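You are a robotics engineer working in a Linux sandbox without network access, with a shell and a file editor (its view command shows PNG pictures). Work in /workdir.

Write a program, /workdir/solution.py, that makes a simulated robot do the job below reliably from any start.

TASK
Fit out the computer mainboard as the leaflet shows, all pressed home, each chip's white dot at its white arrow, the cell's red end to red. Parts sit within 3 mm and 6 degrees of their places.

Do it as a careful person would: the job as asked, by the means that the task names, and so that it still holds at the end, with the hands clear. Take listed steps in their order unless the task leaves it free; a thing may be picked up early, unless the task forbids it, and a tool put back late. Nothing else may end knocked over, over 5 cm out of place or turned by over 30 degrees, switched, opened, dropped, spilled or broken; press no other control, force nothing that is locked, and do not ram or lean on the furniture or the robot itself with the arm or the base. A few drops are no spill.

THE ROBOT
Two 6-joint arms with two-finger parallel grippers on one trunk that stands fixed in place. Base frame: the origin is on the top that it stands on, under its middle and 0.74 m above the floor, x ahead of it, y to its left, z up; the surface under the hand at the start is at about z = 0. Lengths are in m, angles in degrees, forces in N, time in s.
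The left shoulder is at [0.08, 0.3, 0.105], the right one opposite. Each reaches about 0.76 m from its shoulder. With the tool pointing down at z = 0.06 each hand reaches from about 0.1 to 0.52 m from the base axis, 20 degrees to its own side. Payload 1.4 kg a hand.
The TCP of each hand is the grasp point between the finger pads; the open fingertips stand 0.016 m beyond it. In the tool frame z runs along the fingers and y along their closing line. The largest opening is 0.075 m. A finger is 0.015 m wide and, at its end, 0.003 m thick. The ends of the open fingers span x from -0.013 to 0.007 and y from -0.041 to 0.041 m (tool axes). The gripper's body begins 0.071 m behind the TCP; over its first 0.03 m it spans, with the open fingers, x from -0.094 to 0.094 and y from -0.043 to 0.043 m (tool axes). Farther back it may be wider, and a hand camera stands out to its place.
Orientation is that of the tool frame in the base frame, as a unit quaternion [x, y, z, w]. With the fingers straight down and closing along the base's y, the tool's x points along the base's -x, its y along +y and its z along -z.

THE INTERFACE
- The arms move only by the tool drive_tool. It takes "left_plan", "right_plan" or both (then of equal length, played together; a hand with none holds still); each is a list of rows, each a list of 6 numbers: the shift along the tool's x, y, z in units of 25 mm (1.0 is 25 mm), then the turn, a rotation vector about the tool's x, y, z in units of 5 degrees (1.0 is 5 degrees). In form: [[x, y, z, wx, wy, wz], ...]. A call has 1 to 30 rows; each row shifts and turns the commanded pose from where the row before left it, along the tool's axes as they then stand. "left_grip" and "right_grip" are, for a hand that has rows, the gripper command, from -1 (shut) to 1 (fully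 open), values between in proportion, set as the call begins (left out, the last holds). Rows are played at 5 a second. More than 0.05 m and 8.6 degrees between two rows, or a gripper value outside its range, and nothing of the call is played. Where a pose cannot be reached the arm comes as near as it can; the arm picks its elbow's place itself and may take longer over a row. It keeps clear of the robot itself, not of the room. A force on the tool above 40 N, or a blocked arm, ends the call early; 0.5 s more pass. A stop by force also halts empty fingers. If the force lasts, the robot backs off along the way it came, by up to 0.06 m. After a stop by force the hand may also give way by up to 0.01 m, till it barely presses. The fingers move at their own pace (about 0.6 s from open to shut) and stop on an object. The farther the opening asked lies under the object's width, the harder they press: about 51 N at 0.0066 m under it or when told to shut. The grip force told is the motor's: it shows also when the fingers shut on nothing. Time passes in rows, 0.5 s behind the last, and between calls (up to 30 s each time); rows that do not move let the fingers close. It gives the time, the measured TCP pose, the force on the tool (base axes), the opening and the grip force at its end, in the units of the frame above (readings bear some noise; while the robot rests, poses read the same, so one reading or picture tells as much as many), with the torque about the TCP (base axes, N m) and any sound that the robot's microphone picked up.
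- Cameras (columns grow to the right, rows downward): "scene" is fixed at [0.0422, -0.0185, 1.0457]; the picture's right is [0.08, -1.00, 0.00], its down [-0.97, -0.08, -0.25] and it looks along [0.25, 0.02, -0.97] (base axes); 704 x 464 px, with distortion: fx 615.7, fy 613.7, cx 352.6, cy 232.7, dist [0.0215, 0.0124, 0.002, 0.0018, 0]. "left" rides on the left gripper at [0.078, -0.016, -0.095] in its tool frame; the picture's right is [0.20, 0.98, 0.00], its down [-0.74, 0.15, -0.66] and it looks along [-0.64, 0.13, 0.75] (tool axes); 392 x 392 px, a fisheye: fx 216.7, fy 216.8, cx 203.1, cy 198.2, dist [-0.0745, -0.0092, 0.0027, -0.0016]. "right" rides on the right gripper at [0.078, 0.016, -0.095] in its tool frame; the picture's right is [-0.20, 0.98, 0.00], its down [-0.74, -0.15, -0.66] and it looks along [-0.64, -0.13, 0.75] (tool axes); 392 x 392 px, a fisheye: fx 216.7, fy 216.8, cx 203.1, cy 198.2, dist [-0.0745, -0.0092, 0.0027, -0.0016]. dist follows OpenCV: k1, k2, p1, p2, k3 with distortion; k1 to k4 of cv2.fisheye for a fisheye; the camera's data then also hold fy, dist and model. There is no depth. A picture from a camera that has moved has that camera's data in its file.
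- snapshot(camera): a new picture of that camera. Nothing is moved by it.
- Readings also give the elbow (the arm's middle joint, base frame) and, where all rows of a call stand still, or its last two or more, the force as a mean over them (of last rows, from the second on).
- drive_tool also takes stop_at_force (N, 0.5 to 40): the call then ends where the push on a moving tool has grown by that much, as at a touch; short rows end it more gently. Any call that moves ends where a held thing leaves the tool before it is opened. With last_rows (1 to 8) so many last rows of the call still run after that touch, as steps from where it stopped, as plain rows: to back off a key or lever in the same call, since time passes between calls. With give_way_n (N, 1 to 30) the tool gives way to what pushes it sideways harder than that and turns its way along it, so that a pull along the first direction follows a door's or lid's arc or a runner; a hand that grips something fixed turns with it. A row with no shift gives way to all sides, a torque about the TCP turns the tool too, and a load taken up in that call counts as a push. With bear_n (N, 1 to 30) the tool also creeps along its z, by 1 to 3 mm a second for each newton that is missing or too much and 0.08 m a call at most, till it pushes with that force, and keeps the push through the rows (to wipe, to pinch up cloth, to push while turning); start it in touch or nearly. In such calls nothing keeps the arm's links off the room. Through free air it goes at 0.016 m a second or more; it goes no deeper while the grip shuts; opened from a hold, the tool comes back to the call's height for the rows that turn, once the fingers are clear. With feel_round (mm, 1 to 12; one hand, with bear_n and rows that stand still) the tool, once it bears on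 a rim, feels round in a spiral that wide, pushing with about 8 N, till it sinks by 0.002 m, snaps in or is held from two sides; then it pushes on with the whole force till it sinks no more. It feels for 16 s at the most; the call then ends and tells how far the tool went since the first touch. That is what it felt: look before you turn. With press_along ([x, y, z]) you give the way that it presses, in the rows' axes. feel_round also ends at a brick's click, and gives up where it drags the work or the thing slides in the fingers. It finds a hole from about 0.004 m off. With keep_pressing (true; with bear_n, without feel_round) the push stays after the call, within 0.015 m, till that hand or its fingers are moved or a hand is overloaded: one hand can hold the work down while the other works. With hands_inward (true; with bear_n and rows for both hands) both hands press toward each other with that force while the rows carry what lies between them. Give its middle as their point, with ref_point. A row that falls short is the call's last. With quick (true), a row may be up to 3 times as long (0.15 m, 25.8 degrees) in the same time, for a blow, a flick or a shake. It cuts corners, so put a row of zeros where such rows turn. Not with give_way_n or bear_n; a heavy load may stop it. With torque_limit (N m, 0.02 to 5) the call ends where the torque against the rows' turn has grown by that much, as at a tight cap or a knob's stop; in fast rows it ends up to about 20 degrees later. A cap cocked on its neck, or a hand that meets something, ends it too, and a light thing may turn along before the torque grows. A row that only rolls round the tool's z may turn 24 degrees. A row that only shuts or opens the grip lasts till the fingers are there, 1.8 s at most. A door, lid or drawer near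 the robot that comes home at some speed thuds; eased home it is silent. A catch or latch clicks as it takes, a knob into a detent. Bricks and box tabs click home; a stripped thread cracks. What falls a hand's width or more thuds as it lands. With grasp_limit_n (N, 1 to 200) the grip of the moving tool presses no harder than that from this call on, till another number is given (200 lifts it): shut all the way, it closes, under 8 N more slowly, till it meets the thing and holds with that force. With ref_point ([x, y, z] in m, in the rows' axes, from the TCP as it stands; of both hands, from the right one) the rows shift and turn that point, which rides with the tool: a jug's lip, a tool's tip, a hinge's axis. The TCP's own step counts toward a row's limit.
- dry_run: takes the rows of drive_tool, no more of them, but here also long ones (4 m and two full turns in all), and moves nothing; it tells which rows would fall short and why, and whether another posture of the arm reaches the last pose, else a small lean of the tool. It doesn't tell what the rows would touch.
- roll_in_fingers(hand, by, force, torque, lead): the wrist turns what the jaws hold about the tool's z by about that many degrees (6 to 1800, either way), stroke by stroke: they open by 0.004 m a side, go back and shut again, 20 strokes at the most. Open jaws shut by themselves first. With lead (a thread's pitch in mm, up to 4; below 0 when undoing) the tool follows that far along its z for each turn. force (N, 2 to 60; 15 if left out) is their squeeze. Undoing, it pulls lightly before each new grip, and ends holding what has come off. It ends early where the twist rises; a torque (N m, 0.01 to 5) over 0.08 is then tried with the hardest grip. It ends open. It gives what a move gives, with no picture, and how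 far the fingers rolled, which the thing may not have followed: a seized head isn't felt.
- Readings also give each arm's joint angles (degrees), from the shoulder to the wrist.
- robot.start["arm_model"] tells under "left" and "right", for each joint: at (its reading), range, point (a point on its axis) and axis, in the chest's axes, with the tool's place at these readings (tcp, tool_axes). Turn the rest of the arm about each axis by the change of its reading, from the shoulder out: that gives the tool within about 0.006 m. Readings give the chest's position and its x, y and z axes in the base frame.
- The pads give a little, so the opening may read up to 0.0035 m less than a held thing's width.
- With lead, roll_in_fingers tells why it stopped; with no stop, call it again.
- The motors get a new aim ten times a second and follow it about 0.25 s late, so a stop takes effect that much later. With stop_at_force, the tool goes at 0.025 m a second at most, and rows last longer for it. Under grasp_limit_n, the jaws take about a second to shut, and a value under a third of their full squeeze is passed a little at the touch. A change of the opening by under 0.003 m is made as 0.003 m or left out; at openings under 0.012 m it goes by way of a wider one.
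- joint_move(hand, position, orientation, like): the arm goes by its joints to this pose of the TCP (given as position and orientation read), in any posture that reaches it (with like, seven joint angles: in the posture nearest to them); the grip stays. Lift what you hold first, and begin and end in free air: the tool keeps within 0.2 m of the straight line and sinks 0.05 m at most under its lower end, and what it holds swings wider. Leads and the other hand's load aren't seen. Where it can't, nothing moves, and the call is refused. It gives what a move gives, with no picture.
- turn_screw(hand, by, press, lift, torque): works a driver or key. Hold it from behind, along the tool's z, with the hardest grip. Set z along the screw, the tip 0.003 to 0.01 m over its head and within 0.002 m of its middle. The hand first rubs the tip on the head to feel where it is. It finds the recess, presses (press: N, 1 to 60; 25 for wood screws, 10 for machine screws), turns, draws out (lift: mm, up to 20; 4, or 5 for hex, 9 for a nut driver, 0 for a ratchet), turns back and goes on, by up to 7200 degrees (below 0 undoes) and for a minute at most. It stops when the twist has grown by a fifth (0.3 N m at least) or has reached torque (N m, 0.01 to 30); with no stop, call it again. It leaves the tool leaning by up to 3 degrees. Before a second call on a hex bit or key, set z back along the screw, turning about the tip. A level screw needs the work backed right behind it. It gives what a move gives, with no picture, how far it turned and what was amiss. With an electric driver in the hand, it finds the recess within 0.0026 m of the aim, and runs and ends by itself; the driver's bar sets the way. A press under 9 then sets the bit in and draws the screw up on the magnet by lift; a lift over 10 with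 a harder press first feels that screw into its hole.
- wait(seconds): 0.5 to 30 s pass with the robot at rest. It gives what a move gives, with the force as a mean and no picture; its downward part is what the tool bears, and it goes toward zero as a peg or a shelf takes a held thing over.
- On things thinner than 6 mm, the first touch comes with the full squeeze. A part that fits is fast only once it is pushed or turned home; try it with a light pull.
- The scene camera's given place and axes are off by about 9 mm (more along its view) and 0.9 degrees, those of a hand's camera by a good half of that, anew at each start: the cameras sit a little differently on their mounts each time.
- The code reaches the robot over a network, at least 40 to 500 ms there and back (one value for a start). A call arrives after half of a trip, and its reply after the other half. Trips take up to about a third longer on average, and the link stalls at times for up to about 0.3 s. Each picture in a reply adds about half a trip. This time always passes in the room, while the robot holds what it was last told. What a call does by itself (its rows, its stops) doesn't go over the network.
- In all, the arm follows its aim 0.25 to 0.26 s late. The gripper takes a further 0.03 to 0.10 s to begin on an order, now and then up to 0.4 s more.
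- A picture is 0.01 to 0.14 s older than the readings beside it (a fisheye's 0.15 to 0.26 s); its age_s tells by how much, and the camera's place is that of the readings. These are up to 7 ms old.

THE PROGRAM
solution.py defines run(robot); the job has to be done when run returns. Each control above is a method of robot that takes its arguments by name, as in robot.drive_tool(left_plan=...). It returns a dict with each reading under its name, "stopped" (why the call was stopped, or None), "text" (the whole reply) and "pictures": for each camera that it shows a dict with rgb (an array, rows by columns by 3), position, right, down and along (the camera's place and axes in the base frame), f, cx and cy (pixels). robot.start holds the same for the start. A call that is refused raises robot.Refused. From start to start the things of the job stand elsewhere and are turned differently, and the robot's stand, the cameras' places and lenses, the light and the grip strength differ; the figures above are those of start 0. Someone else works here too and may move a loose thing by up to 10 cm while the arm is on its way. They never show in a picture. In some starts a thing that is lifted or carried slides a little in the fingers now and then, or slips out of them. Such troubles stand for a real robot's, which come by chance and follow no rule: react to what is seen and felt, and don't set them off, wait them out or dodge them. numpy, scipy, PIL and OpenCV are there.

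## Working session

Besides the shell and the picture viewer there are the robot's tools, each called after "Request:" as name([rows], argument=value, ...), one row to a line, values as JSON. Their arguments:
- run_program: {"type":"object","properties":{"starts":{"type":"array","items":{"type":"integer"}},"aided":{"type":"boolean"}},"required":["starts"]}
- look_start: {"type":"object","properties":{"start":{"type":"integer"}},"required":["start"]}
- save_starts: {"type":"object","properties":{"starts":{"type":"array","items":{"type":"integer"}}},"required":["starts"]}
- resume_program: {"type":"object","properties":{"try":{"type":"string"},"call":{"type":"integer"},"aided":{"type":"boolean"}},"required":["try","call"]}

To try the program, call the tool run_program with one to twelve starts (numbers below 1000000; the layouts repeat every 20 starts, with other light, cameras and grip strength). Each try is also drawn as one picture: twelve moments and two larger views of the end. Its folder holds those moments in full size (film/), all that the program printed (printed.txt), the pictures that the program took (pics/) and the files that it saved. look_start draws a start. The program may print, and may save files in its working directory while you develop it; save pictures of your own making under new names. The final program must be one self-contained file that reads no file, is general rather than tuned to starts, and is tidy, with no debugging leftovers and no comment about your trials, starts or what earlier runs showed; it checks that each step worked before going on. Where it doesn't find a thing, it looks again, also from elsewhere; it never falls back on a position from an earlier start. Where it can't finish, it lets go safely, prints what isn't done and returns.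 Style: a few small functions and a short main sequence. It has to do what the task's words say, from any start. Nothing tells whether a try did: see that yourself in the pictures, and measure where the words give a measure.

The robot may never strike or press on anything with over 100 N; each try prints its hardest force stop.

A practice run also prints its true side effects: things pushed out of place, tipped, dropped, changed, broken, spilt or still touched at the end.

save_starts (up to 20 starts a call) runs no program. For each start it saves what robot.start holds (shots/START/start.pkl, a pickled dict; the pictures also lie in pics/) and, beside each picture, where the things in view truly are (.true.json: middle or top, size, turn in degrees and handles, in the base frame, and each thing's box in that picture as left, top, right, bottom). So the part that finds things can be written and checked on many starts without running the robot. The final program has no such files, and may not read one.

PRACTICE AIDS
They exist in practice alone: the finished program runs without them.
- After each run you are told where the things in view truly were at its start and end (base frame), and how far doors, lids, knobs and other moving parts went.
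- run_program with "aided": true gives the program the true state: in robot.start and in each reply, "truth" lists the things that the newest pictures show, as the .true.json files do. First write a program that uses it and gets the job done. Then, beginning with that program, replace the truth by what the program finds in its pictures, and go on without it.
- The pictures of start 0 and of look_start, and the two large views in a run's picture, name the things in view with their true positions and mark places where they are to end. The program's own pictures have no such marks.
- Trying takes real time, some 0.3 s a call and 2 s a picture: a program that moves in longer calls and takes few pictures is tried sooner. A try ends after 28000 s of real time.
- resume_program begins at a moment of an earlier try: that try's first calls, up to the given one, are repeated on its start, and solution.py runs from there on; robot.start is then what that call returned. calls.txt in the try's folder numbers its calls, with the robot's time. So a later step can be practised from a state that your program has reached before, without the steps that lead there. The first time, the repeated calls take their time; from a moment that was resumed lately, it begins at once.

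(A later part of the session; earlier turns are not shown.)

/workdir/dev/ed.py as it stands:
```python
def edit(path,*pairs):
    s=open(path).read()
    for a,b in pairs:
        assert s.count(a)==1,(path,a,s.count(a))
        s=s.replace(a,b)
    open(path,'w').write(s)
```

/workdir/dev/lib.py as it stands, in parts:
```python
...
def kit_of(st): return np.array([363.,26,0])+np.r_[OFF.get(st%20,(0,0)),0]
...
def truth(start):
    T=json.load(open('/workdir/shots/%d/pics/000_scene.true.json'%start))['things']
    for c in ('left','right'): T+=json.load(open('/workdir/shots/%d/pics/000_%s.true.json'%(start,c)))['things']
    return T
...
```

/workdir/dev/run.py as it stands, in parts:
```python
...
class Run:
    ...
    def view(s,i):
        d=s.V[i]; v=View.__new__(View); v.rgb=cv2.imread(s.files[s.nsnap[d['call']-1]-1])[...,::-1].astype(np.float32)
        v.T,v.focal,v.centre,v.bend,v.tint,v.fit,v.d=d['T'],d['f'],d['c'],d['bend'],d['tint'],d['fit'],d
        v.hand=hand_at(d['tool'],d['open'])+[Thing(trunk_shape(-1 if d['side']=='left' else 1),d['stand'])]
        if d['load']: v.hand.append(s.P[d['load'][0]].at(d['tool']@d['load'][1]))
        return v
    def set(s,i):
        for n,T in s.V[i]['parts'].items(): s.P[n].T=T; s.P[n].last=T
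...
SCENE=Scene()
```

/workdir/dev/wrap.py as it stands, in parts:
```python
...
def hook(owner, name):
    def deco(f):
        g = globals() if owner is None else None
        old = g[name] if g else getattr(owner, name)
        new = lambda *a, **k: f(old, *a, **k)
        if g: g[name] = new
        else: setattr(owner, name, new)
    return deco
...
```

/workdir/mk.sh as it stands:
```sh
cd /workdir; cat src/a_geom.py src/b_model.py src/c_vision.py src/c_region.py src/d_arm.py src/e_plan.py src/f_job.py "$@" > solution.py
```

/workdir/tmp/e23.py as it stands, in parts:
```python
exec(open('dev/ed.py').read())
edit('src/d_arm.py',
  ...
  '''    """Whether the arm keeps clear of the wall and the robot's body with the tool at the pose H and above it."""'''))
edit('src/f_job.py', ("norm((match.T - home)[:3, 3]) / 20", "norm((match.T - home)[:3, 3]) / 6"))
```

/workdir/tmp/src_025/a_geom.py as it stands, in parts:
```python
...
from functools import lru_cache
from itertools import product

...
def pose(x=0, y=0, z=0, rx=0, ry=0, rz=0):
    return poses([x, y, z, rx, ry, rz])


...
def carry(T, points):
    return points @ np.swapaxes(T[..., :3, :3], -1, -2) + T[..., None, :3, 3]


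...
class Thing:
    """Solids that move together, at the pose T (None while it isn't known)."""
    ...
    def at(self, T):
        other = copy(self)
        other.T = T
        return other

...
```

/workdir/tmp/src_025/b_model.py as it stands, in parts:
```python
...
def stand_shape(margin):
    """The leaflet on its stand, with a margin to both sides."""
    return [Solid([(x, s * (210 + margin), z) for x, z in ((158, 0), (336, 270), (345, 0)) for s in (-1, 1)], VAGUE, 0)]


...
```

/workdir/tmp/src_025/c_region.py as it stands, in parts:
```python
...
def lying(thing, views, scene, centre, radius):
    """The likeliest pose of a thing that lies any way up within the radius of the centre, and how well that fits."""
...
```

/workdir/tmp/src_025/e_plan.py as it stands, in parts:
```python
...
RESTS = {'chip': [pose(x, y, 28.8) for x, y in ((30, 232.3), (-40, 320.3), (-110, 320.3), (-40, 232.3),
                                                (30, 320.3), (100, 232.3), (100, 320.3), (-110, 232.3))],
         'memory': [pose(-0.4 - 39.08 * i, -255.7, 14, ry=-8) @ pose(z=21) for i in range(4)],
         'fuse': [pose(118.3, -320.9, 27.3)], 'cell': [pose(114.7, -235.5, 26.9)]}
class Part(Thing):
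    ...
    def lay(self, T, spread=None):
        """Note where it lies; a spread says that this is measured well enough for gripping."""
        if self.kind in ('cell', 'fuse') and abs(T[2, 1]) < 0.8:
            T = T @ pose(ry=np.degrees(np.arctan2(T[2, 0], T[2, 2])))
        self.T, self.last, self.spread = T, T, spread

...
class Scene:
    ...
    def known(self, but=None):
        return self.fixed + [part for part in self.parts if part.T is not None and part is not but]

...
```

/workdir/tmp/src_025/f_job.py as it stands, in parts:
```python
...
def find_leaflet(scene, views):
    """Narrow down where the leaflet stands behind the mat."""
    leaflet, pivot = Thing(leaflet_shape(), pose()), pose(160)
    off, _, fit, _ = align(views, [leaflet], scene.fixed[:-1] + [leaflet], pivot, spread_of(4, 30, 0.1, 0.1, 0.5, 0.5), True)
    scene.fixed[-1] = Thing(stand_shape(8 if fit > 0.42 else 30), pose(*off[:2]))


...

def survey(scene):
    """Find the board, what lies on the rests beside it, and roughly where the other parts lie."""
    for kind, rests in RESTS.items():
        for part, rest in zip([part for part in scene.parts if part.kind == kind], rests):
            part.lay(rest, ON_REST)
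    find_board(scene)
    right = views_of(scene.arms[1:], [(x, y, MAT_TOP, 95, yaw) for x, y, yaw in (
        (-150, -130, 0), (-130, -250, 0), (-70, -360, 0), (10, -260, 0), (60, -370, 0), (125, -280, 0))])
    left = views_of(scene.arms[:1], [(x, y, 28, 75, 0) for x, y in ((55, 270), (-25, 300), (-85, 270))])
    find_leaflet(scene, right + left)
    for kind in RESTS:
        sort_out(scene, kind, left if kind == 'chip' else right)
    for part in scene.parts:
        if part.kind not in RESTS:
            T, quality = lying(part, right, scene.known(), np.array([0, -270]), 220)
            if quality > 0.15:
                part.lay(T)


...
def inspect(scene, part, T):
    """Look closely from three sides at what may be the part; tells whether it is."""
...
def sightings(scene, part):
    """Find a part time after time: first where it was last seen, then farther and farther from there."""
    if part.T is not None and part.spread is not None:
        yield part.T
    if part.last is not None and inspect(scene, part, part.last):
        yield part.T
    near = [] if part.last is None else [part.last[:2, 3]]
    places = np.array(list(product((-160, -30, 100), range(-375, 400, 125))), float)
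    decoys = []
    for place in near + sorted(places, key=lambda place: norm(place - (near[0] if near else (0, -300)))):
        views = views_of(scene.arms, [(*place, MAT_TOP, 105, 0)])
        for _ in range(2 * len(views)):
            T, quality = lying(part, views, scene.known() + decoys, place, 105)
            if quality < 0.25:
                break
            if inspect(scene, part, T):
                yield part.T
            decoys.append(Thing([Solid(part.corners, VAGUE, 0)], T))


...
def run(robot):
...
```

```bash
cd /workdir && cat dev/run.py; echo ----; cat dev/tparts.py | head -30; echo ---; cat dev/sheet2.py; sed -n 1,12p runs/026_start319/trace.txt | cut -c1-160; sed -n 30,58p runs/026_start319/trace.txt | grep -E "look|leaf" | cut -c1-160
```

```text
exec(open('/workdir/dev/lib.py').read())
_load('e_plan','f_job')
class Run:
    def __init__(s,name):
        s.d=glob.glob('/workdir/runs/'+name)[0]; s.LOG,s.V=pickle.load(open(s.d+'/log.pkl','rb'))
        s.files=sorted([f for f in glob.glob(s.d+'/pics/*.png') if not f.split('/')[-1].startswith('000_')],key=lambda f:int(f.split('/')[-1].split('_')[0]))
        s.nsnap=np.cumsum([l[0]=='snapshot' for l in s.LOG]); s.scene=SCENE; s.P={p.name:p for p in SCENE.parts}
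    def view(s,i):
        d=s.V[i]; v=View.__new__(View); v.rgb=cv2.imread(s.files[s.nsnap[d['call']-1]-1])[...,::-1].astype(np.float32)
        v.T,v.focal,v.centre,v.bend,v.tint,v.fit,v.d=d['T'],d['f'],d['c'],d['bend'],d['tint'],d['fit'],d
        v.hand=hand_at(d['tool'],d['open'])+[Thing(trunk_shape(-1 if d['side']=='left' else 1),d['stand'])]
        if d['load']: v.hand.append(s.P[d['load'][0]].at(d['tool']@d['load'][1]))
        return v
    def set(s,i):
        for n,T in s.V[i]['parts'].items(): s.P[n].T=T; s.P[n].last=T
    def between(s,a,b): return [i for i,d in enumerate(s.V) if a<=d['call']<=b]
SCENE=Scene()
----
exec(open('/workdir/dev/lib.py').read())
REST={'processor':(30,232,0),'video chip':(-40,320,0),'clock crystal':(-110,320,0),'system chip':(-40,232,0),'letters chip':(30,320,0),'sound chip':(100,232,0),'right port chip':(100,320,0),'left port chip':(-110,232,180)}
scene=[Thing(board_shape(),pose()),Thing(bench_shape(),pose()),Thing(room_shape(),pose())]
AV=[v for v in all_views() if v.fit>.5]
P={n:Thing(chip_shape(*c[2:])) for n,c in CHIPS.items()}
Lk={n:Looks(p,500) for n,p in P.items()}
RT=np.array([pose(r[0],r[1]+.3,28.8,rz=r[2]) for r in REST.values()])
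for run in ('003_start0','004_start14','004_start18'):
    V=[v for v in AV if v.run==run and v.side=='left' and v.T[1,3]>180]
    print(run,[tuple(v.tool[:3,3].round().astype(int).tolist()) for v in V])
    V=V[:8]
    for v in V: v.tint=tint_of(v,scene)
    for n in P:
        t=time.time(); maps=[evidence(v,Lk[n].colours,scene) for v in V]
        a,b=Lk[n].score(RT,V,maps)
        print('%-16s'%n,(a/(b+30)),a.round(),'%.1fs'%(time.time()-t))
---
import sys, glob, cv2, numpy as np
run, lo, hi = sys.argv[1], int(sys.argv[2]), int(sys.argv[3]); every = int(sys.argv[4]) if len(sys.argv) > 4 else 1
fs = sorted((int(f.split('/')[-1].split('_')[0]), f) for f in glob.glob(f'runs/{run}/pics/*.png'))
fs = [(n, f) for n, f in fs if lo <= n <= hi][::every][:20]
tiles = []
for n, f in fs:
    im = cv2.imread(f)[110:290, 110:290]; im = cv2.resize(im, (300, 300), interpolation=cv2.INTER_CUBIC)
    im = np.uint8(255 * (im / 255) ** 0.7); cv2.putText(im, str(n), (4, 18), 0, 0.6, (0, 255, 255), 2); tiles.append(im)
while len(tiles) % 5: tiles.append(np.zeros_like(tiles[0]))
cv2.imwrite('tmp/sheet.png', np.vstack([np.hstack(tiles[i:i + 5]) for i in range(0, len(tiles), 5)])); print([n for n, _ in fs])
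[0 0s] ===== survey
[4 4s]   kit (365.3 27.0 -0.0 yaw -0 tilt 0) 0.54
[5 4s]   travel bare z 110 119 119 lift 0 cpu 0.0
[7 8s]   travel bare z 120 120 119 lift 0 cpu 0.0
[9 10s]   travel bare z 119 119 119 lift 0 cpu 0.0
[11 12s] fingers True [ 5.81  0.26 -3.11] 0.96/146
[11 12s]   travel bare z 119 119 113 lift 0 cpu 0.0
[13 15s]   look 0 l [ 14.  94. 115.] corr [4.4 4.5 1.1 1.1 1.3 1.1] fit 0.77  cpu 0.5
[13 15s]   travel bare z 115 115 90 lift 0 cpu 0.1
[15 19s]   look 1 l [-18.  67.  87.] corr [-1.8  2.3 -0.4  0.5  0.4  0.3] fit 0.78  cpu 0.5
[16 19s]   travel bare z 87 112 112 lift 0 cpu 0.1
[17 24s]   travel bare z 118 119 119 lift 0 cpu 0.0
[39 55s]   look 9 r [ 118. -282.  109.] corr [-0.3  0.1  0.1  0.1  0.2  0. ] fit 0.64  cpu 0.1
[42 59s]   look 10 l [ 67. 270. 103.] corr [ 0.8  0.  -0.1 -0.3  0.1 -0.1] fit 0.74  cpu 0.4
[44 62s]   look 11 l [-14. 299. 104.] corr [ 0.2 -0.3 -0.3  0.  -0.  -0.1] fit 0.81  cpu 0.1
[46 64s]   look 12 l [-74. 274. 103.] corr [0.  0.7 0.2 0.  0.  0.1] fit 0.73  cpu 0.1
[46 64s]  leaflet 0.71/380 (-0.4 44.6 0.0 yaw -0 tilt 0)
```

```bash
cd /workdir && cat > dev/tsurvey.py <<'E'
exec(open('/workdir/dev/run.py').read())
for name in sys.argv[1:]:
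    name=name.rstrip('/').split('/')[-1]; R=Run(name); st=int(name.split('start')[1])%20
    k=next(i for i,d in enumerate(R.V) if d['tag']!='survey'); R.set(k)
    right=[R.view(i) for i in range(k) if R.V[i]['side']=='right'][-6:]
    loose=SCENE.parts[-2:]
    for p in loose: p.T=None
    tr={p:np.array([t for t in truth(st) if t['name']==n][0]['centre'])*1000-kit_of(st) for p,n in zip(loose,('modulator can','heat sink'))}
    s=name
    while loose:
        found={p:lying(p,right,SCENE.known(),np.array([0,-270]),220) for p in loose}
        s+=' | '+', '.join('%s q%.2f d%.0f'%(p.kind,q,norm(carry(T,p.middle[None])[0]-tr[p])) for p,(T,q) in found.items())
        p=max(loose,key=lambda p:found[p][1]); loose.remove(p); p.lay(found[p][0])
    print(s,flush=True)
E
timeout 560 python dev/tsurvey.py runs/026_start319 runs/022_start219 runs/020_start159 runs/018_start99 runs/024_* runs/023_* runs/022_start{203,214,215,216,218} runs/020_start144 runs/019_start129 runs/019_start131 2>&1 | cut -c1-160
```

```text
026_start319 | can q0.22 d98, sink q0.48 d9 | can q0.31 d2
022_start219 | can q0.24 d6, sink q0.44 d10 | can q0.21 d9
020_start159 | can q0.29 d3, sink q0.53 d9 | can q0.25 d2
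018_start99 | can q0.21 d7, sink q0.50 d4 | can q0.31 d3
024_start241 | can q0.55 d2, sink q0.37 d149 | sink q0.17 d39
024_start242 | can q0.58 d1, sink q0.63 d8 | can q0.57 d1
024_start245 | can q0.60 d1, sink q0.76 d3 | can q0.59 d1
024_start250 | can q0.59 d1, sink q0.71 d2 | can q0.58 d1
024_start252 | can q0.61 d2, sink q0.54 d3 | sink q0.58 d3
024_start253 | can q0.58 d2, sink q0.37 d4 | sink q0.37 d4
024_start257 | can q0.56 d3, sink q0.54 d166 | sink q0.41 d5
024_start277 | can q0.57 d2, sink q0.46 d6 | sink q0.46 d6
023_start120 | can q0.50 d2, sink q0.71 d1 | can q0.50 d2
023_start121 | can q0.57 d1, sink q0.37 d150 | sink q0.25 d39
023_start137 | can q0.57 d2, sink q0.42 d3 | sink q0.46 d6
023_start226 | can q0.53 d2, sink q0.65 d1 | can q0.53 d2
023_start227 | can q0.57 d2, sink q0.66 d7 | can q0.59 d3
023_start228 | can q0.58 d1, sink q0.70 d4 | can q0.57 d2
022_start203 | can q0.53 d1, sink q0.68 d3 | can q0.53 d1
022_start214 | can q0.62 d1, sink q0.62 d3 | can q0.60 d1
022_start215 | can q0.59 d2, sink q0.34 d227 | sink q0.37 d24
022_start216 | can q0.57 d2, sink q0.50 d14 | sink q0.54 d10
022_start218 | can q0.56 d1, sink q0.57 d4 | can q0.56 d1
020_start144 | can q0.55 d1, sink q0.45 d1 | sink q0.45 d1
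019_start129 | can q0.47 d1, sink q0.29 d273 | sink q0.48 d6
019_start131 | can q0.00 d263, sink q0.59 d2 | can q0.25 d28
```

```bash
cd /workdir && python - <<'E'
exec(open('dev/ed.py').read())
edit('src/f_job.py',
('''def survey(scene):
''','''def rough_places(scene, parts, views):
    """Each part with its likeliest pose and how well that fits, sought in what the parts before it leave unexplained."""
    found = []
    for part in parts:
        others = [other.at(T) for other, T, _ in found]
        found.append((part, *lying(part, views, scene.known() + others, np.array([0, -270]), 220)))
    return found


def survey(scene):
'''),
('''    for part in scene.parts:
        if part.kind not in RESTS:
            T, quality = lying(part, right, scene.known(), np.array([0, -270]), 220)
            if quality > 0.15:
                part.lay(T)
''','''    loose = [part for part in scene.parts if part.kind not in RESTS]
    readings = [rough_places(scene, order, right) for order in permutations(loose)]
    for part, T, quality in max(readings, key=lambda found: sum(quality for *_, quality in found)):
        if quality > 0.15:
            part.lay(T)
'''),
('''    near = [] if part.last is None else [part.last[:2, 3]]
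''','''    for other in scene.parts:
        if other is not part and other.T is not None and other.spread is None:
            inspect(scene, other, other.T)  # a wrong guess at another part might hide this one
    near = [] if part.last is None else [part.last[:2, 3]]
'''))
edit('src/a_geom.py',('from itertools import product','from itertools import permutations, product'))
E
grep -n "def at" -A8 src/*.py | head -20
cat > dev/tsurvey.py <<'E'
exec(open('/workdir/dev/run.py').read())
for name in sys.argv[1:]:
    name=name.rstrip('/').split('/')[-1]; R=Run(name); st=int(name.split('start')[1])%20
    k=next(i for i,d in enumerate(R.V) if d['tag']!='survey'); R.set(k)
    right=[R.view(i) for i in range(k) if R.V[i]['side']=='right'][-6:]; left=[R.view(i) for i in range(k-3,k)]
    SCENE.fixed[-1]=Thing(stand_shape(55),pose()); find_leaflet(SCENE,right+left)
    loose=SCENE.parts[-2:]
    for p in loose: p.T=None
    tr={p:np.array([t for t in truth(st) if t['name']==n][0]['centre'])*1000-kit_of(st) for p,n in zip(loose,('modulator can','heat sink'))}
    rs=[rough_places(SCENE,o,right) for o in permutations(loose)]; best=max(rs,key=lambda f:sum(q for *_,q in f))
    print(name,' | '.join(('*' if r is best else ' ')+', '.join('%s q%.2f d%.0f'%(p.kind,q,norm(carry(T,p.middle[None])[0]-tr[p])) for p,T,q in r) for r in rs),flush=True)
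E
(timeout 570 python dev/tsurvey.py runs/026_start319 runs/022_start219 runs/020_start159 runs/018_start99 runs/024_* runs/023_* runs/018_start{83,87,89,91,95} > tmp/a.txt 2>&1 &
timeout 570 python dev/tsurvey.py runs/022_start{203,214,215,216,217,218} runs/020_start{141,144,146,148,153,157} runs/019_start{121,129,131,132,133,137} > tmp/b.txt 2>&1; wait); cat tmp/a.txt tmp/b.txt | cut -c1-160
```

```text
src/a_geom.py:116:    def at(self, T):
src/a_geom.py-117-        other = copy(self)
src/a_geom.py-118-        other.T = T
src/a_geom.py-119-        return other
src/a_geom.py-120-
src/a_geom.py-121-    def skin(self, n):
src/a_geom.py-122-        """About n points spread over the outside: places, normals, their solids' numbers, and the area of each."""
src/a_geom.py-123-        rng = np.random.default_rng(0)
src/a_geom.py-124-        faces = np.vstack([s.corners[s.hull.simplices] for s in self.solids])
--
src/f_job.py:416:def attempt(subject, action, *arguments):
src/f_job.py-417-    """Do the action; gives the trouble that it ran into, if any."""
src/f_job.py-418-    try:
src/f_job.py-419-        action(*arguments)
src/f_job.py-420-    except Trouble as trouble:
src/f_job.py-421-        print(f'{subject}: {trouble}')
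src/f_job.py-422-        return trouble
src/f_job.py-423-
src/f_job.py-424-
026_start319  can q0.22 d98, sink q0.25 d90 | *sink q0.48 d9, can q0.31 d2
022_start219 *can q0.24 d6, sink q0.51 d9 |  sink q0.44 d10, can q0.21 d9
020_start159 *can q0.29 d3, sink q0.57 d8 |  sink q0.53 d9, can q0.25 d2
018_start99  can q0.21 d7, sink q0.39 d10 | *sink q0.50 d4, can q0.31 d3
024_start241 *can q0.55 d1, sink q0.42 d12 |  sink q0.36 d152, can q0.27 d23
024_start242 *can q0.58 d1, sink q0.63 d9 |  sink q0.63 d8, can q0.57 d1
024_start245  can q0.60 d1, sink q0.75 d3 | *sink q0.76 d3, can q0.59 d1
024_start250 *can q0.59 d1, sink q0.70 d1 |  sink q0.71 d2, can q0.58 d1
024_start252 *can q0.61 d2, sink q0.58 d3 |  sink q0.54 d3, can q0.63 d2
024_start253 *can q0.58 d2, sink q0.37 d4 |  sink q0.37 d4, can q0.57 d2
024_start257 *can q0.56 d3, sink q0.41 d5 |  sink q0.54 d166, can q-0.00 d152
024_start277 *can q0.57 d2, sink q0.46 d6 |  sink q0.47 d8, can q0.57 d2
023_start120 *can q0.50 d2, sink q0.71 d2 |  sink q0.71 d1, can q0.50 d2
023_start121 *can q0.56 d1, sink q0.48 d14 |  sink q0.38 d151, can q0.13 d151
023_start137 *can q0.57 d2, sink q0.46 d6 |  sink q0.42 d3, can q0.57 d2
023_start226  can q0.53 d2, sink q0.63 d5 | *sink q0.65 d1, can q0.53 d2
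023_start227  can q0.57 d2, sink q0.66 d6 | *sink q0.66 d7, can q0.59 d3
023_start228 *can q0.58 d1, sink q0.70 d4 |  sink q0.70 d4, can q0.57 d2
018_start83  can q0.54 d1, sink q0.65 d3 | *sink q0.65 d2, can q0.54 d1
018_start87  can q0.60 d2, sink q0.67 d1 | *sink q0.72 d2, can q0.61 d2
018_start89 *can q0.51 d1, sink q0.65 d6 |  sink q0.62 d7, can q0.51 d1
018_start91 *can q0.48 d2, sink q0.62 d1 |  sink q0.62 d1, can q0.47 d1
018_start95 *can q0.62 d2, sink q0.54 d5 |  sink q0.52 d3, can q0.62 d2
022_start203  can q0.53 d1, sink q0.67 d1 | *sink q0.68 d3, can q0.53 d1
022_start214 *can q0.62 d1, sink q0.62 d3 |  sink q0.62 d3, can q0.60 d1
022_start215 *can q0.59 d2, sink q0.57 d3 |  sink q0.39 d3, can q0.58 d2
022_start216 *can q0.57 d2, sink q0.54 d10 |  sink q0.50 d14, can q0.57 d2
022_start217 *can q0.58 d2, sink q0.48 d5 |  sink q0.44 d5, can q0.57 d2
022_start218  can q0.56 d1, sink q0.49 d5 | *sink q0.57 d4, can q0.56 d1
020_start141 *can q0.56 d2, sink q0.46 d3 |  sink q0.39 d151, can q0.17 d153
020_start144 *can q0.55 d1, sink q0.45 d1 |  sink q0.45 d1, can q0.55 d1
020_start146 *can q0.55 d4, sink q0.50 d2 |  sink q0.46 d4, can q0.55 d5
020_start148 *can q0.54 d1, sink q0.67 d5 |  sink q0.66 d4, can q0.55 d0
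020_start153 *can q0.57 d2, sink q0.58 d1 |  sink q0.56 d1, can q0.57 d2
020_start157 *can q0.57 d2, sink q0.39 d5 |  sink q0.53 d165, can q0.03 d153
019_start121 *can q0.56 d2, sink q0.37 d5 |  sink q0.37 d150, can q0.24 d22
019_start129 *can q0.47 d1, sink q0.48 d6 |  sink q0.29 d273, can q0.21 d267
019_start131  can q0.45 d4, sink q0.57 d2 | *sink q0.61 d2, can q0.44 d1
019_start132  can q0.64 d2, sink q0.46 d2 | *sink q0.50 d6, can q0.65 d3
019_start133 *can q0.61 d2, sink q0.50 d0 |  sink q0.50 d1, can q0.60 d2
019_start137  can q0.57 d3, sink q0.44 d5 | *sink q0.65 d158, can q0.39 d255
```

```bash
cd /workdir && python - <<'E'
exec(open('dev/ed.py').read())
edit('src/f_job.py',('key=lambda found: sum(quality for *_, quality in found)','key=lambda found: min(quality for *_, quality in found)'))
E
cat mk.sh; cat dev/wrap.py > dev/swap.py; cat >> dev/swap.py <<'E'
@hook(None, 'survey')
def _(old, scene):
    old(scene); a, b = scene.parts[-2:]
    if a.T is not None and b.T is not None:
        Ta, Tb = a.T @ pose(*a.middle), b.T @ pose(*b.middle)
        a.lay(Tb @ pose(*-a.middle)); b.lay(Ta @ pose(*-b.middle))
    for p in scene.parts[:-2]:
        if p.name != 'video chip': p.done = True; scene.seated += 1
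E
sh mk.sh dev/swap.py && python -c "import solution"
```

```text
cd /workdir; cat src/a_geom.py src/b_model.py src/c_vision.py src/c_region.py src/d_arm.py src/e_plan.py src/f_job.py "$@" > solution.py
```

Request:
run_program(starts=[339,337,333,341,334,349], aided=true)

```text
start 339: the program ran to its end; ended at 773 s after 379 calls; force stops 0; side effects: none; picture: runs/027_start339/film.png
truly, at the start (base frame, m): processor chip middle [0.393, 0.258, 0.024], turned -90.0 degrees; video chip middle [0.323, 0.346, 0.024], turned -90.0 degrees; clock crystal middle [0.253, 0.346, 0.024], turned -90.0 degrees; red-spot program chip middle [0.323, 0.258, 0.024], turned -90.0 degrees; blue-spot program chip middle [0.393, 0.346, 0.024], turned -90.0 degrees; sound chip middle [0.463, 0.258, 0.024], turned -90.0 degrees; port chip middle [0.463, 0.346, 0.024], turned -90.0 degrees; port chip middle [0.253, 0.258, 0.024], turned 90.0 degrees; clock cell middle [0.477, -0.209, 0.027], turned -90.0 degrees; ceramic fuse middle [0.482, -0.294, 0.026], turned -90.0 degrees; modulator can middle [0.364, -0.347, 0.021], turned -129.0 degrees; memory module middle [0.243, -0.229, 0.024], turned -90.0 degrees; memory module middle [0.282, -0.229, 0.024], turned -90.0 degrees; memory module middle [0.321, -0.229, 0.024], turned -90.0 degrees; memory module middle [0.36, -0.229, 0.024], turned -90.0 degrees; heat sink middle [0.458, -0.364, 0.016], turned 57.0 degrees
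truly, at the end (base frame, m): processor chip middle [0.393, 0.258, 0.024], turned -90.0 degrees; clock crystal middle [0.253, 0.346, 0.024], turned -90.0 degrees; red-spot program chip middle [0.323, 0.258, 0.024], turned -90.0 degrees; blue-spot program chip middle [0.393, 0.346, 0.024], turned -90.0 degrees; sound chip middle [0.463, 0.258, 0.024], turned -90.0 degrees; port chip middle [0.463, 0.346, 0.024], turned -90.0 degrees; port chip middle [0.253, 0.258, 0.024], turned 90.0 degrees; clock cell middle [0.477, -0.209, 0.027], turned -90.0 degrees; ceramic fuse middle [0.482, -0.294, 0.026], turned -90.0 degrees; modulator can middle [0.421, -0.093, 0.041], turned -91.0 degrees; memory module middle [0.243, -0.229, 0.024], turned -90.0 degrees; memory module middle [0.282, -0.229, 0.024], turned -90.0 degrees; memory module middle [0.321, -0.229, 0.024], turned -90.0 degrees; memory module middle [0.36, -0.229, 0.024], turned -90.0 degrees; heat sink middle [0.411, 0.056, 0.043], turned -90.0 degrees; monitor plug middle [0.351, 0.503, 0.006], turned -90.0 degrees
modulator: it is not to be seen where a hand can take it [207]
heat sink missed 221
heat sink missed 242
All parts are fitted.
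calls 379 looks 111 time 773 cpu 147 dry 28

start 337: the program ran to its end; ended at 750 s after 373 calls; force stops 1, the hardest at 40 N; side effects: none; picture: runs/027_start337/film.png
truly, at the start (base frame, m): processor chip middle [0.343, 0.258, 0.024], turned -90.0 degrees; video chip middle [0.273, 0.346, 0.024], turned -90.0 degrees; clock crystal middle [0.203, 0.346, 0.024], turned -90.0 degrees; red-spot program chip middle [0.273, 0.258, 0.024], turned -90.0 degrees; blue-spot program chip middle [0.343, 0.346, 0.024], turned -90.0 degrees; sound chip middle [0.413, 0.258, 0.024], turned -90.0 degrees; port chip middle [0.413, 0.346, 0.024], turned -90.0 degrees; port chip middle [0.203, 0.258, 0.024], turned 90.0 degrees; clock cell middle [0.427, -0.209, 0.027], turned -90.0 degrees; ceramic fuse middle [0.432, -0.294, 0.026], turned -90.0 degrees; modulator can middle [0.352, -0.363, 0.018], turned 2.0 degrees; memory module middle [0.193, -0.229, 0.024], turned -90.0 degrees; memory module middle [0.232, -0.229, 0.024], turned -90.0 degrees; memory module middle [0.271, -0.229, 0.024], turned -90.0 degrees; memory module middle [0.31, -0.229, 0.024], turned -90.0 degrees; heat sink middle [0.368, -0.209, 0.023], turned -90.0 degrees
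truly, at the end (base frame, m): processor chip middle [0.343, 0.258, 0.024], turned -90.0 degrees; video chip middle [0.361, 0.056, 0.033], turned -90.0 degrees; clock crystal middle [0.203, 0.346, 0.024], turned -90.0 degrees; red-spot program chip middle [0.273, 0.258, 0.024], turned -90.0 degrees; blue-spot program chip middle [0.343, 0.346, 0.024], turned -90.0 degrees; sound chip middle [0.413, 0.258, 0.024], turned -90.0 degrees; port chip middle [0.413, 0.346, 0.024], turned -90.0 degrees; port chip middle [0.203, 0.258, 0.024], turned 90.0 degrees; clock cell middle [0.427, -0.209, 0.027], turned -90.0 degrees; ceramic fuse middle [0.432, -0.294, 0.026], turned -90.0 degrees; modulator can middle [0.371, -0.093, 0.041], turned -90.0 degrees; memory module middle [0.193, -0.229, 0.024], turned -90.0 degrees; memory module middle [0.232, -0.229, 0.024], turned -90.0 degrees; memory module middle [0.271, -0.229, 0.024], turned -90.0 degrees; memory module middle [0.31, -0.23, 0.024], turned -90.0 degrees; heat sink middle [0.361, 0.056, 0.043], turned -90.0 degrees
modulator: the right arm was stopped (stopped in row 1 (right hand): the force on the tool passed its limit at 40 N (the readings are from after the stop); the commanded pose is now the measured one) [158]
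heat sink: it slipped out of the fingers [276]
All parts are fitted.
calls 373 looks 89 time 750 cpu 128 dry 19

start 333: the program ran to its end; ended at 421 s after 254 calls; force stops 0; side effects: none; picture: runs/027_start333/film.png
truly, at the start (base frame, m): processor chip middle [0.343, 0.158, 0.024], turned -90.0 degrees; video chip middle [0.273, 0.246, 0.024], turned -90.0 degrees; red-spot program chip middle [0.273, 0.158, 0.024], turned -90.0 degrees; blue-spot program chip middle [0.343, 0.246, 0.024], turned -90.0 degrees; sound chip middle [0.413, 0.158, 0.024], turned -90.0 degrees; port chip middle [0.413, 0.246, 0.024], turned -90.0 degrees; port chip middle [0.203, 0.158, 0.024], turned 90.0 degrees; clock cell middle [0.427, -0.309, 0.027], turned -90.0 degrees; ceramic fuse middle [0.432, -0.394, 0.026], turned -90.0 degrees; modulator can middle [0.299, -0.455, 0.017], turned -51.0 degrees; memory module middle [0.193, -0.329, 0.024], turned -90.0 degrees; memory module middle [0.232, -0.329, 0.024], turned -90.0 degrees; memory module middle [0.271, -0.329, 0.024], turned -90.0 degrees; memory module middle [0.31, -0.329, 0.024], turned -90.0 degrees; heat sink middle [0.355, -0.356, 0.023], turned 151.0 degrees; monitor plug middle [0.301, 0.403, 0.006], turned -90.0 degrees
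truly, at the end (base frame, m): video chip middle [0.361, -0.044, 0.033], turned -90.0 degrees; red-spot program chip middle [0.273, 0.158, 0.024], turned -90.0 degrees; blue-spot program chip middle [0.343, 0.246, 0.024], turned -90.0 degrees; port chip middle [0.413, 0.246, 0.024], turned -90.0 degrees; port chip middle [0.203, 0.158, 0.024], turned 90.0 degrees; clock cell middle [0.427, -0.309, 0.027], turned -90.0 degrees; ceramic fuse middle [0.432, -0.394, 0.026], turned -90.0 degrees; modulator can middle [0.371, -0.193, 0.041], turned -90.0 degrees; memory module middle [0.193, -0.329, 0.024], turned -90.0 degrees; memory module middle [0.232, -0.329, 0.024], turned -90.0 degrees; memory module middle [0.271, -0.329, 0.024], turned -90.0 degrees; memory module middle [0.31, -0.329, 0.024], turned -90.0 degrees; heat sink middle [0.361, -0.044, 0.043], turned -91.0 degrees; computer mainboard middle [0.313, -0.074, 0.027], turned -90.0 degrees; mainboard project board middle [0.313, -0.074, 0.013], turned -90.0 degrees; mainboard leaflet middle [0.563, -0.074, 0.133], turned -90.0 degrees
All parts are fitted.
calls 254 looks 51 time 421 cpu 74 dry 10

start 341: the program ran to its end; ended at 486 s after 259 calls; force stops 0; side effects: none; picture: runs/027_start341/film.png
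truly, at the start (base frame, m): processor chip middle [0.343, 0.308, 0.024], turned -90.0 degrees; video chip middle [0.273, 0.396, 0.024], turned -90.0 degrees; clock crystal middle [0.203, 0.396, 0.024], turned -90.0 degrees; red-spot program chip middle [0.273, 0.308, 0.024], turned -90.0 degrees; blue-spot program chip middle [0.343, 0.396, 0.024], turned -90.0 degrees; sound chip middle [0.413, 0.308, 0.024], turned -90.0 degrees; port chip middle [0.413, 0.396, 0.024], turned -90.0 degrees; port chip middle [0.203, 0.308, 0.024], turned 90.0 degrees; clock cell middle [0.427, -0.159, 0.027], turned -90.0 degrees; ceramic fuse middle [0.432, -0.244, 0.026], turned -90.0 degrees; modulator can middle [0.343, -0.265, 0.027], turned -15.0 degrees; memory module middle [0.193, -0.179, 0.024], turned -90.0 degrees; memory module middle [0.232, -0.179, 0.024], turned -90.0 degrees; memory module middle [0.271, -0.179, 0.024], turned -90.0 degrees; memory module middle [0.31, -0.179, 0.024], turned -90.0 degrees; heat sink middle [0.479, -0.191, 0.016], turned 160.0 degrees
truly, at the end (base frame, m): processor chip middle [0.343, 0.308, 0.024], turned -90.0 degrees; video chip middle [0.361, 0.106, 0.033], turned -90.0 degrees; clock crystal middle [0.203, 0.396, 0.024], turned -90.0 degrees; red-spot program chip middle [0.273, 0.308, 0.024], turned -90.0 degrees; blue-spot program chip middle [0.343, 0.396, 0.024], turned -90.0 degrees; sound chip middle [0.413, 0.308, 0.024], turned -90.0 degrees; port chip middle [0.413, 0.396, 0.024], turned -90.0 degrees; port chip middle [0.203, 0.308, 0.024], turned 90.0 degrees; clock cell middle [0.427, -0.159, 0.027], turned -90.0 degrees; ceramic fuse middle [0.432, -0.244, 0.026], turned -90.0 degrees; modulator can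 middle [0.371, -0.043, 0.041], turned -90.0 degrees; memory module middle [0.193, -0.179, 0.024], turned -90.0 degrees; memory module middle [0.232, -0.179, 0.024], turned -90.0 degrees; memory module middle [0.271, -0.179, 0.024], turned -90.0 degrees; memory module middle [0.31, -0.179, 0.024], turned -90.0 degrees; computer mainboard middle [0.313, 0.076, 0.027], turned -90.0 degrees
heat sink: it no longer lies where it was seen [156]
All parts are fitted.
calls 259 looks 53 time 485 cpu 78 dry 8

start 334: the program ran to its end; ended at 326 s after 200 calls; force stops 0; side effects: none; picture: runs/027_start334/film.png
truly, at the start (base frame, m): processor chip middle [0.393, 0.258, 0.024], turned -90.0 degrees; video chip middle [0.323, 0.346, 0.024], turned -90.0 degrees; clock crystal middle [0.253, 0.346, 0.024], turned -90.0 degrees; red-spot program chip middle [0.323, 0.258, 0.024], turned -90.0 degrees; blue-spot program chip middle [0.393, 0.346, 0.024], turned -90.0 degrees; sound chip middle [0.463, 0.258, 0.024], turned -90.0 degrees; port chip middle [0.463, 0.346, 0.024], turned -90.0 degrees; port chip middle [0.253, 0.258, 0.024], turned 90.0 degrees; clock cell middle [0.477, -0.209, 0.027], turned -90.0 degrees; ceramic fuse middle [0.482, -0.294, 0.026], turned -90.0 degrees; modulator can middle [0.345, -0.349, 0.019], turned 39.0 degrees; memory module middle [0.243, -0.229, 0.024], turned -90.0 degrees; memory module middle [0.282, -0.229, 0.024], turned -90.0 degrees; memory module middle [0.321, -0.229, 0.024], turned -90.0 degrees; memory module middle [0.36, -0.229, 0.024], turned -90.0 degrees; heat sink middle [0.256, -0.307, 0.023], turned -21.0 degrees
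truly, at the end (base frame, m): processor chip middle [0.393, 0.258, 0.024], turned -90.0 degrees; video chip middle [0.411, 0.056, 0.033], turned -90.0 degrees; clock crystal middle [0.253, 0.346, 0.024], turned -90.0 degrees; red-spot program chip middle [0.323, 0.258, 0.024], turned -90.0 degrees; blue-spot program chip middle [0.393, 0.346, 0.024], turned -90.0 degrees; sound chip middle [0.463, 0.258, 0.024], turned -90.0 degrees; port chip middle [0.463, 0.346, 0.024], turned -90.0 degrees; port chip middle [0.253, 0.258, 0.024], turned 90.0 degrees; clock cell middle [0.477, -0.209, 0.027], turned -90.0 degrees; ceramic fuse middle [0.482, -0.294, 0.026], turned -90.0 degrees; modulator can middle [0.421, -0.093, 0.041], turned -90.0 degrees; memory module middle [0.243, -0.229, 0.024], turned -90.0 degrees; memory module middle [0.282, -0.229, 0.024], turned -90.0 degrees; memory module middle [0.321, -0.229, 0.024], turned -90.0 degrees; memory module middle [0.36, -0.229, 0.024], turned -90.0 degrees; heat sink middle [0.411, 0.056, 0.043], turned -90.0 degrees
All parts are fitted.
calls 200 looks 42 time 326 cpu 62 dry 18

start 349: the program ran to its end; ended at 513 s after 257 calls; force stops 0; side effects: none; picture: runs/027_start349/film.png
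truly, at the start (base frame, m): processor chip middle [0.393, 0.258, 0.024], turned -90.0 degrees; video chip middle [0.323, 0.346, 0.024], turned -90.0 degrees; clock crystal middle [0.253, 0.346, 0.024], turned -90.0 degrees; red-spot program chip middle [0.323, 0.258, 0.024], turned -90.0 degrees; blue-spot program chip middle [0.393, 0.346, 0.024], turned -90.0 degrees; sound chip middle [0.463, 0.258, 0.024], turned -90.0 degrees; port chip middle [0.463, 0.346, 0.024], turned -90.0 degrees; port chip middle [0.253, 0.258, 0.024], turned 90.0 degrees; clock cell middle [0.477, -0.209, 0.027], turned -90.0 degrees; ceramic fuse middle [0.482, -0.294, 0.026], turned -90.0 degrees; modulator can middle [0.402, -0.254, 0.023], turned -6.0 degrees; memory module middle [0.243, -0.229, 0.024], turned -90.0 degrees; memory module middle [0.282, -0.229, 0.024], turned -90.0 degrees; memory module middle [0.321, -0.229, 0.024], turned -90.0 degrees; memory module middle [0.36, -0.229, 0.024], turned -90.0 degrees; heat sink middle [0.219, -0.06, 0.02], turned 24.0 degrees
truly, at the end (base frame, m): processor chip middle [0.393, 0.258, 0.024], turned -90.0 degrees; clock crystal middle [0.253, 0.346, 0.024], turned -90.0 degrees; red-spot program chip middle [0.323, 0.258, 0.024], turned -90.0 degrees; blue-spot program chip middle [0.393, 0.346, 0.024], turned -90.0 degrees; sound chip middle [0.463, 0.258, 0.024], turned -90.0 degrees; port chip middle [0.463, 0.346, 0.024], turned -90.0 degrees; port chip middle [0.253, 0.258, 0.024], turned 90.0 degrees; clock cell middle [0.477, -0.209, 0.027], turned -90.0 degrees; ceramic fuse middle [0.482, -0.294, 0.026], turned -90.0 degrees; modulator can middle [0.421, -0.093, 0.041], turned -90.0 degrees; memory module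 middle [0.243, -0.229, 0.024], turned -90.0 degrees; memory module middle [0.282, -0.229, 0.024], turned -90.0 degrees; memory module middle [0.321, -0.229, 0.024], turned -90.0 degrees; memory module middle [0.36, -0.229, 0.024], turned -90.0 degrees; heat sink middle [0.411, 0.056, 0.043], turned -90.0 degrees; computer mainboard middle [0.363, 0.026, 0.027], turned -90.0 degrees
All parts are fitted.
calls 257 looks 70 time 513 cpu 94 dry 3
```

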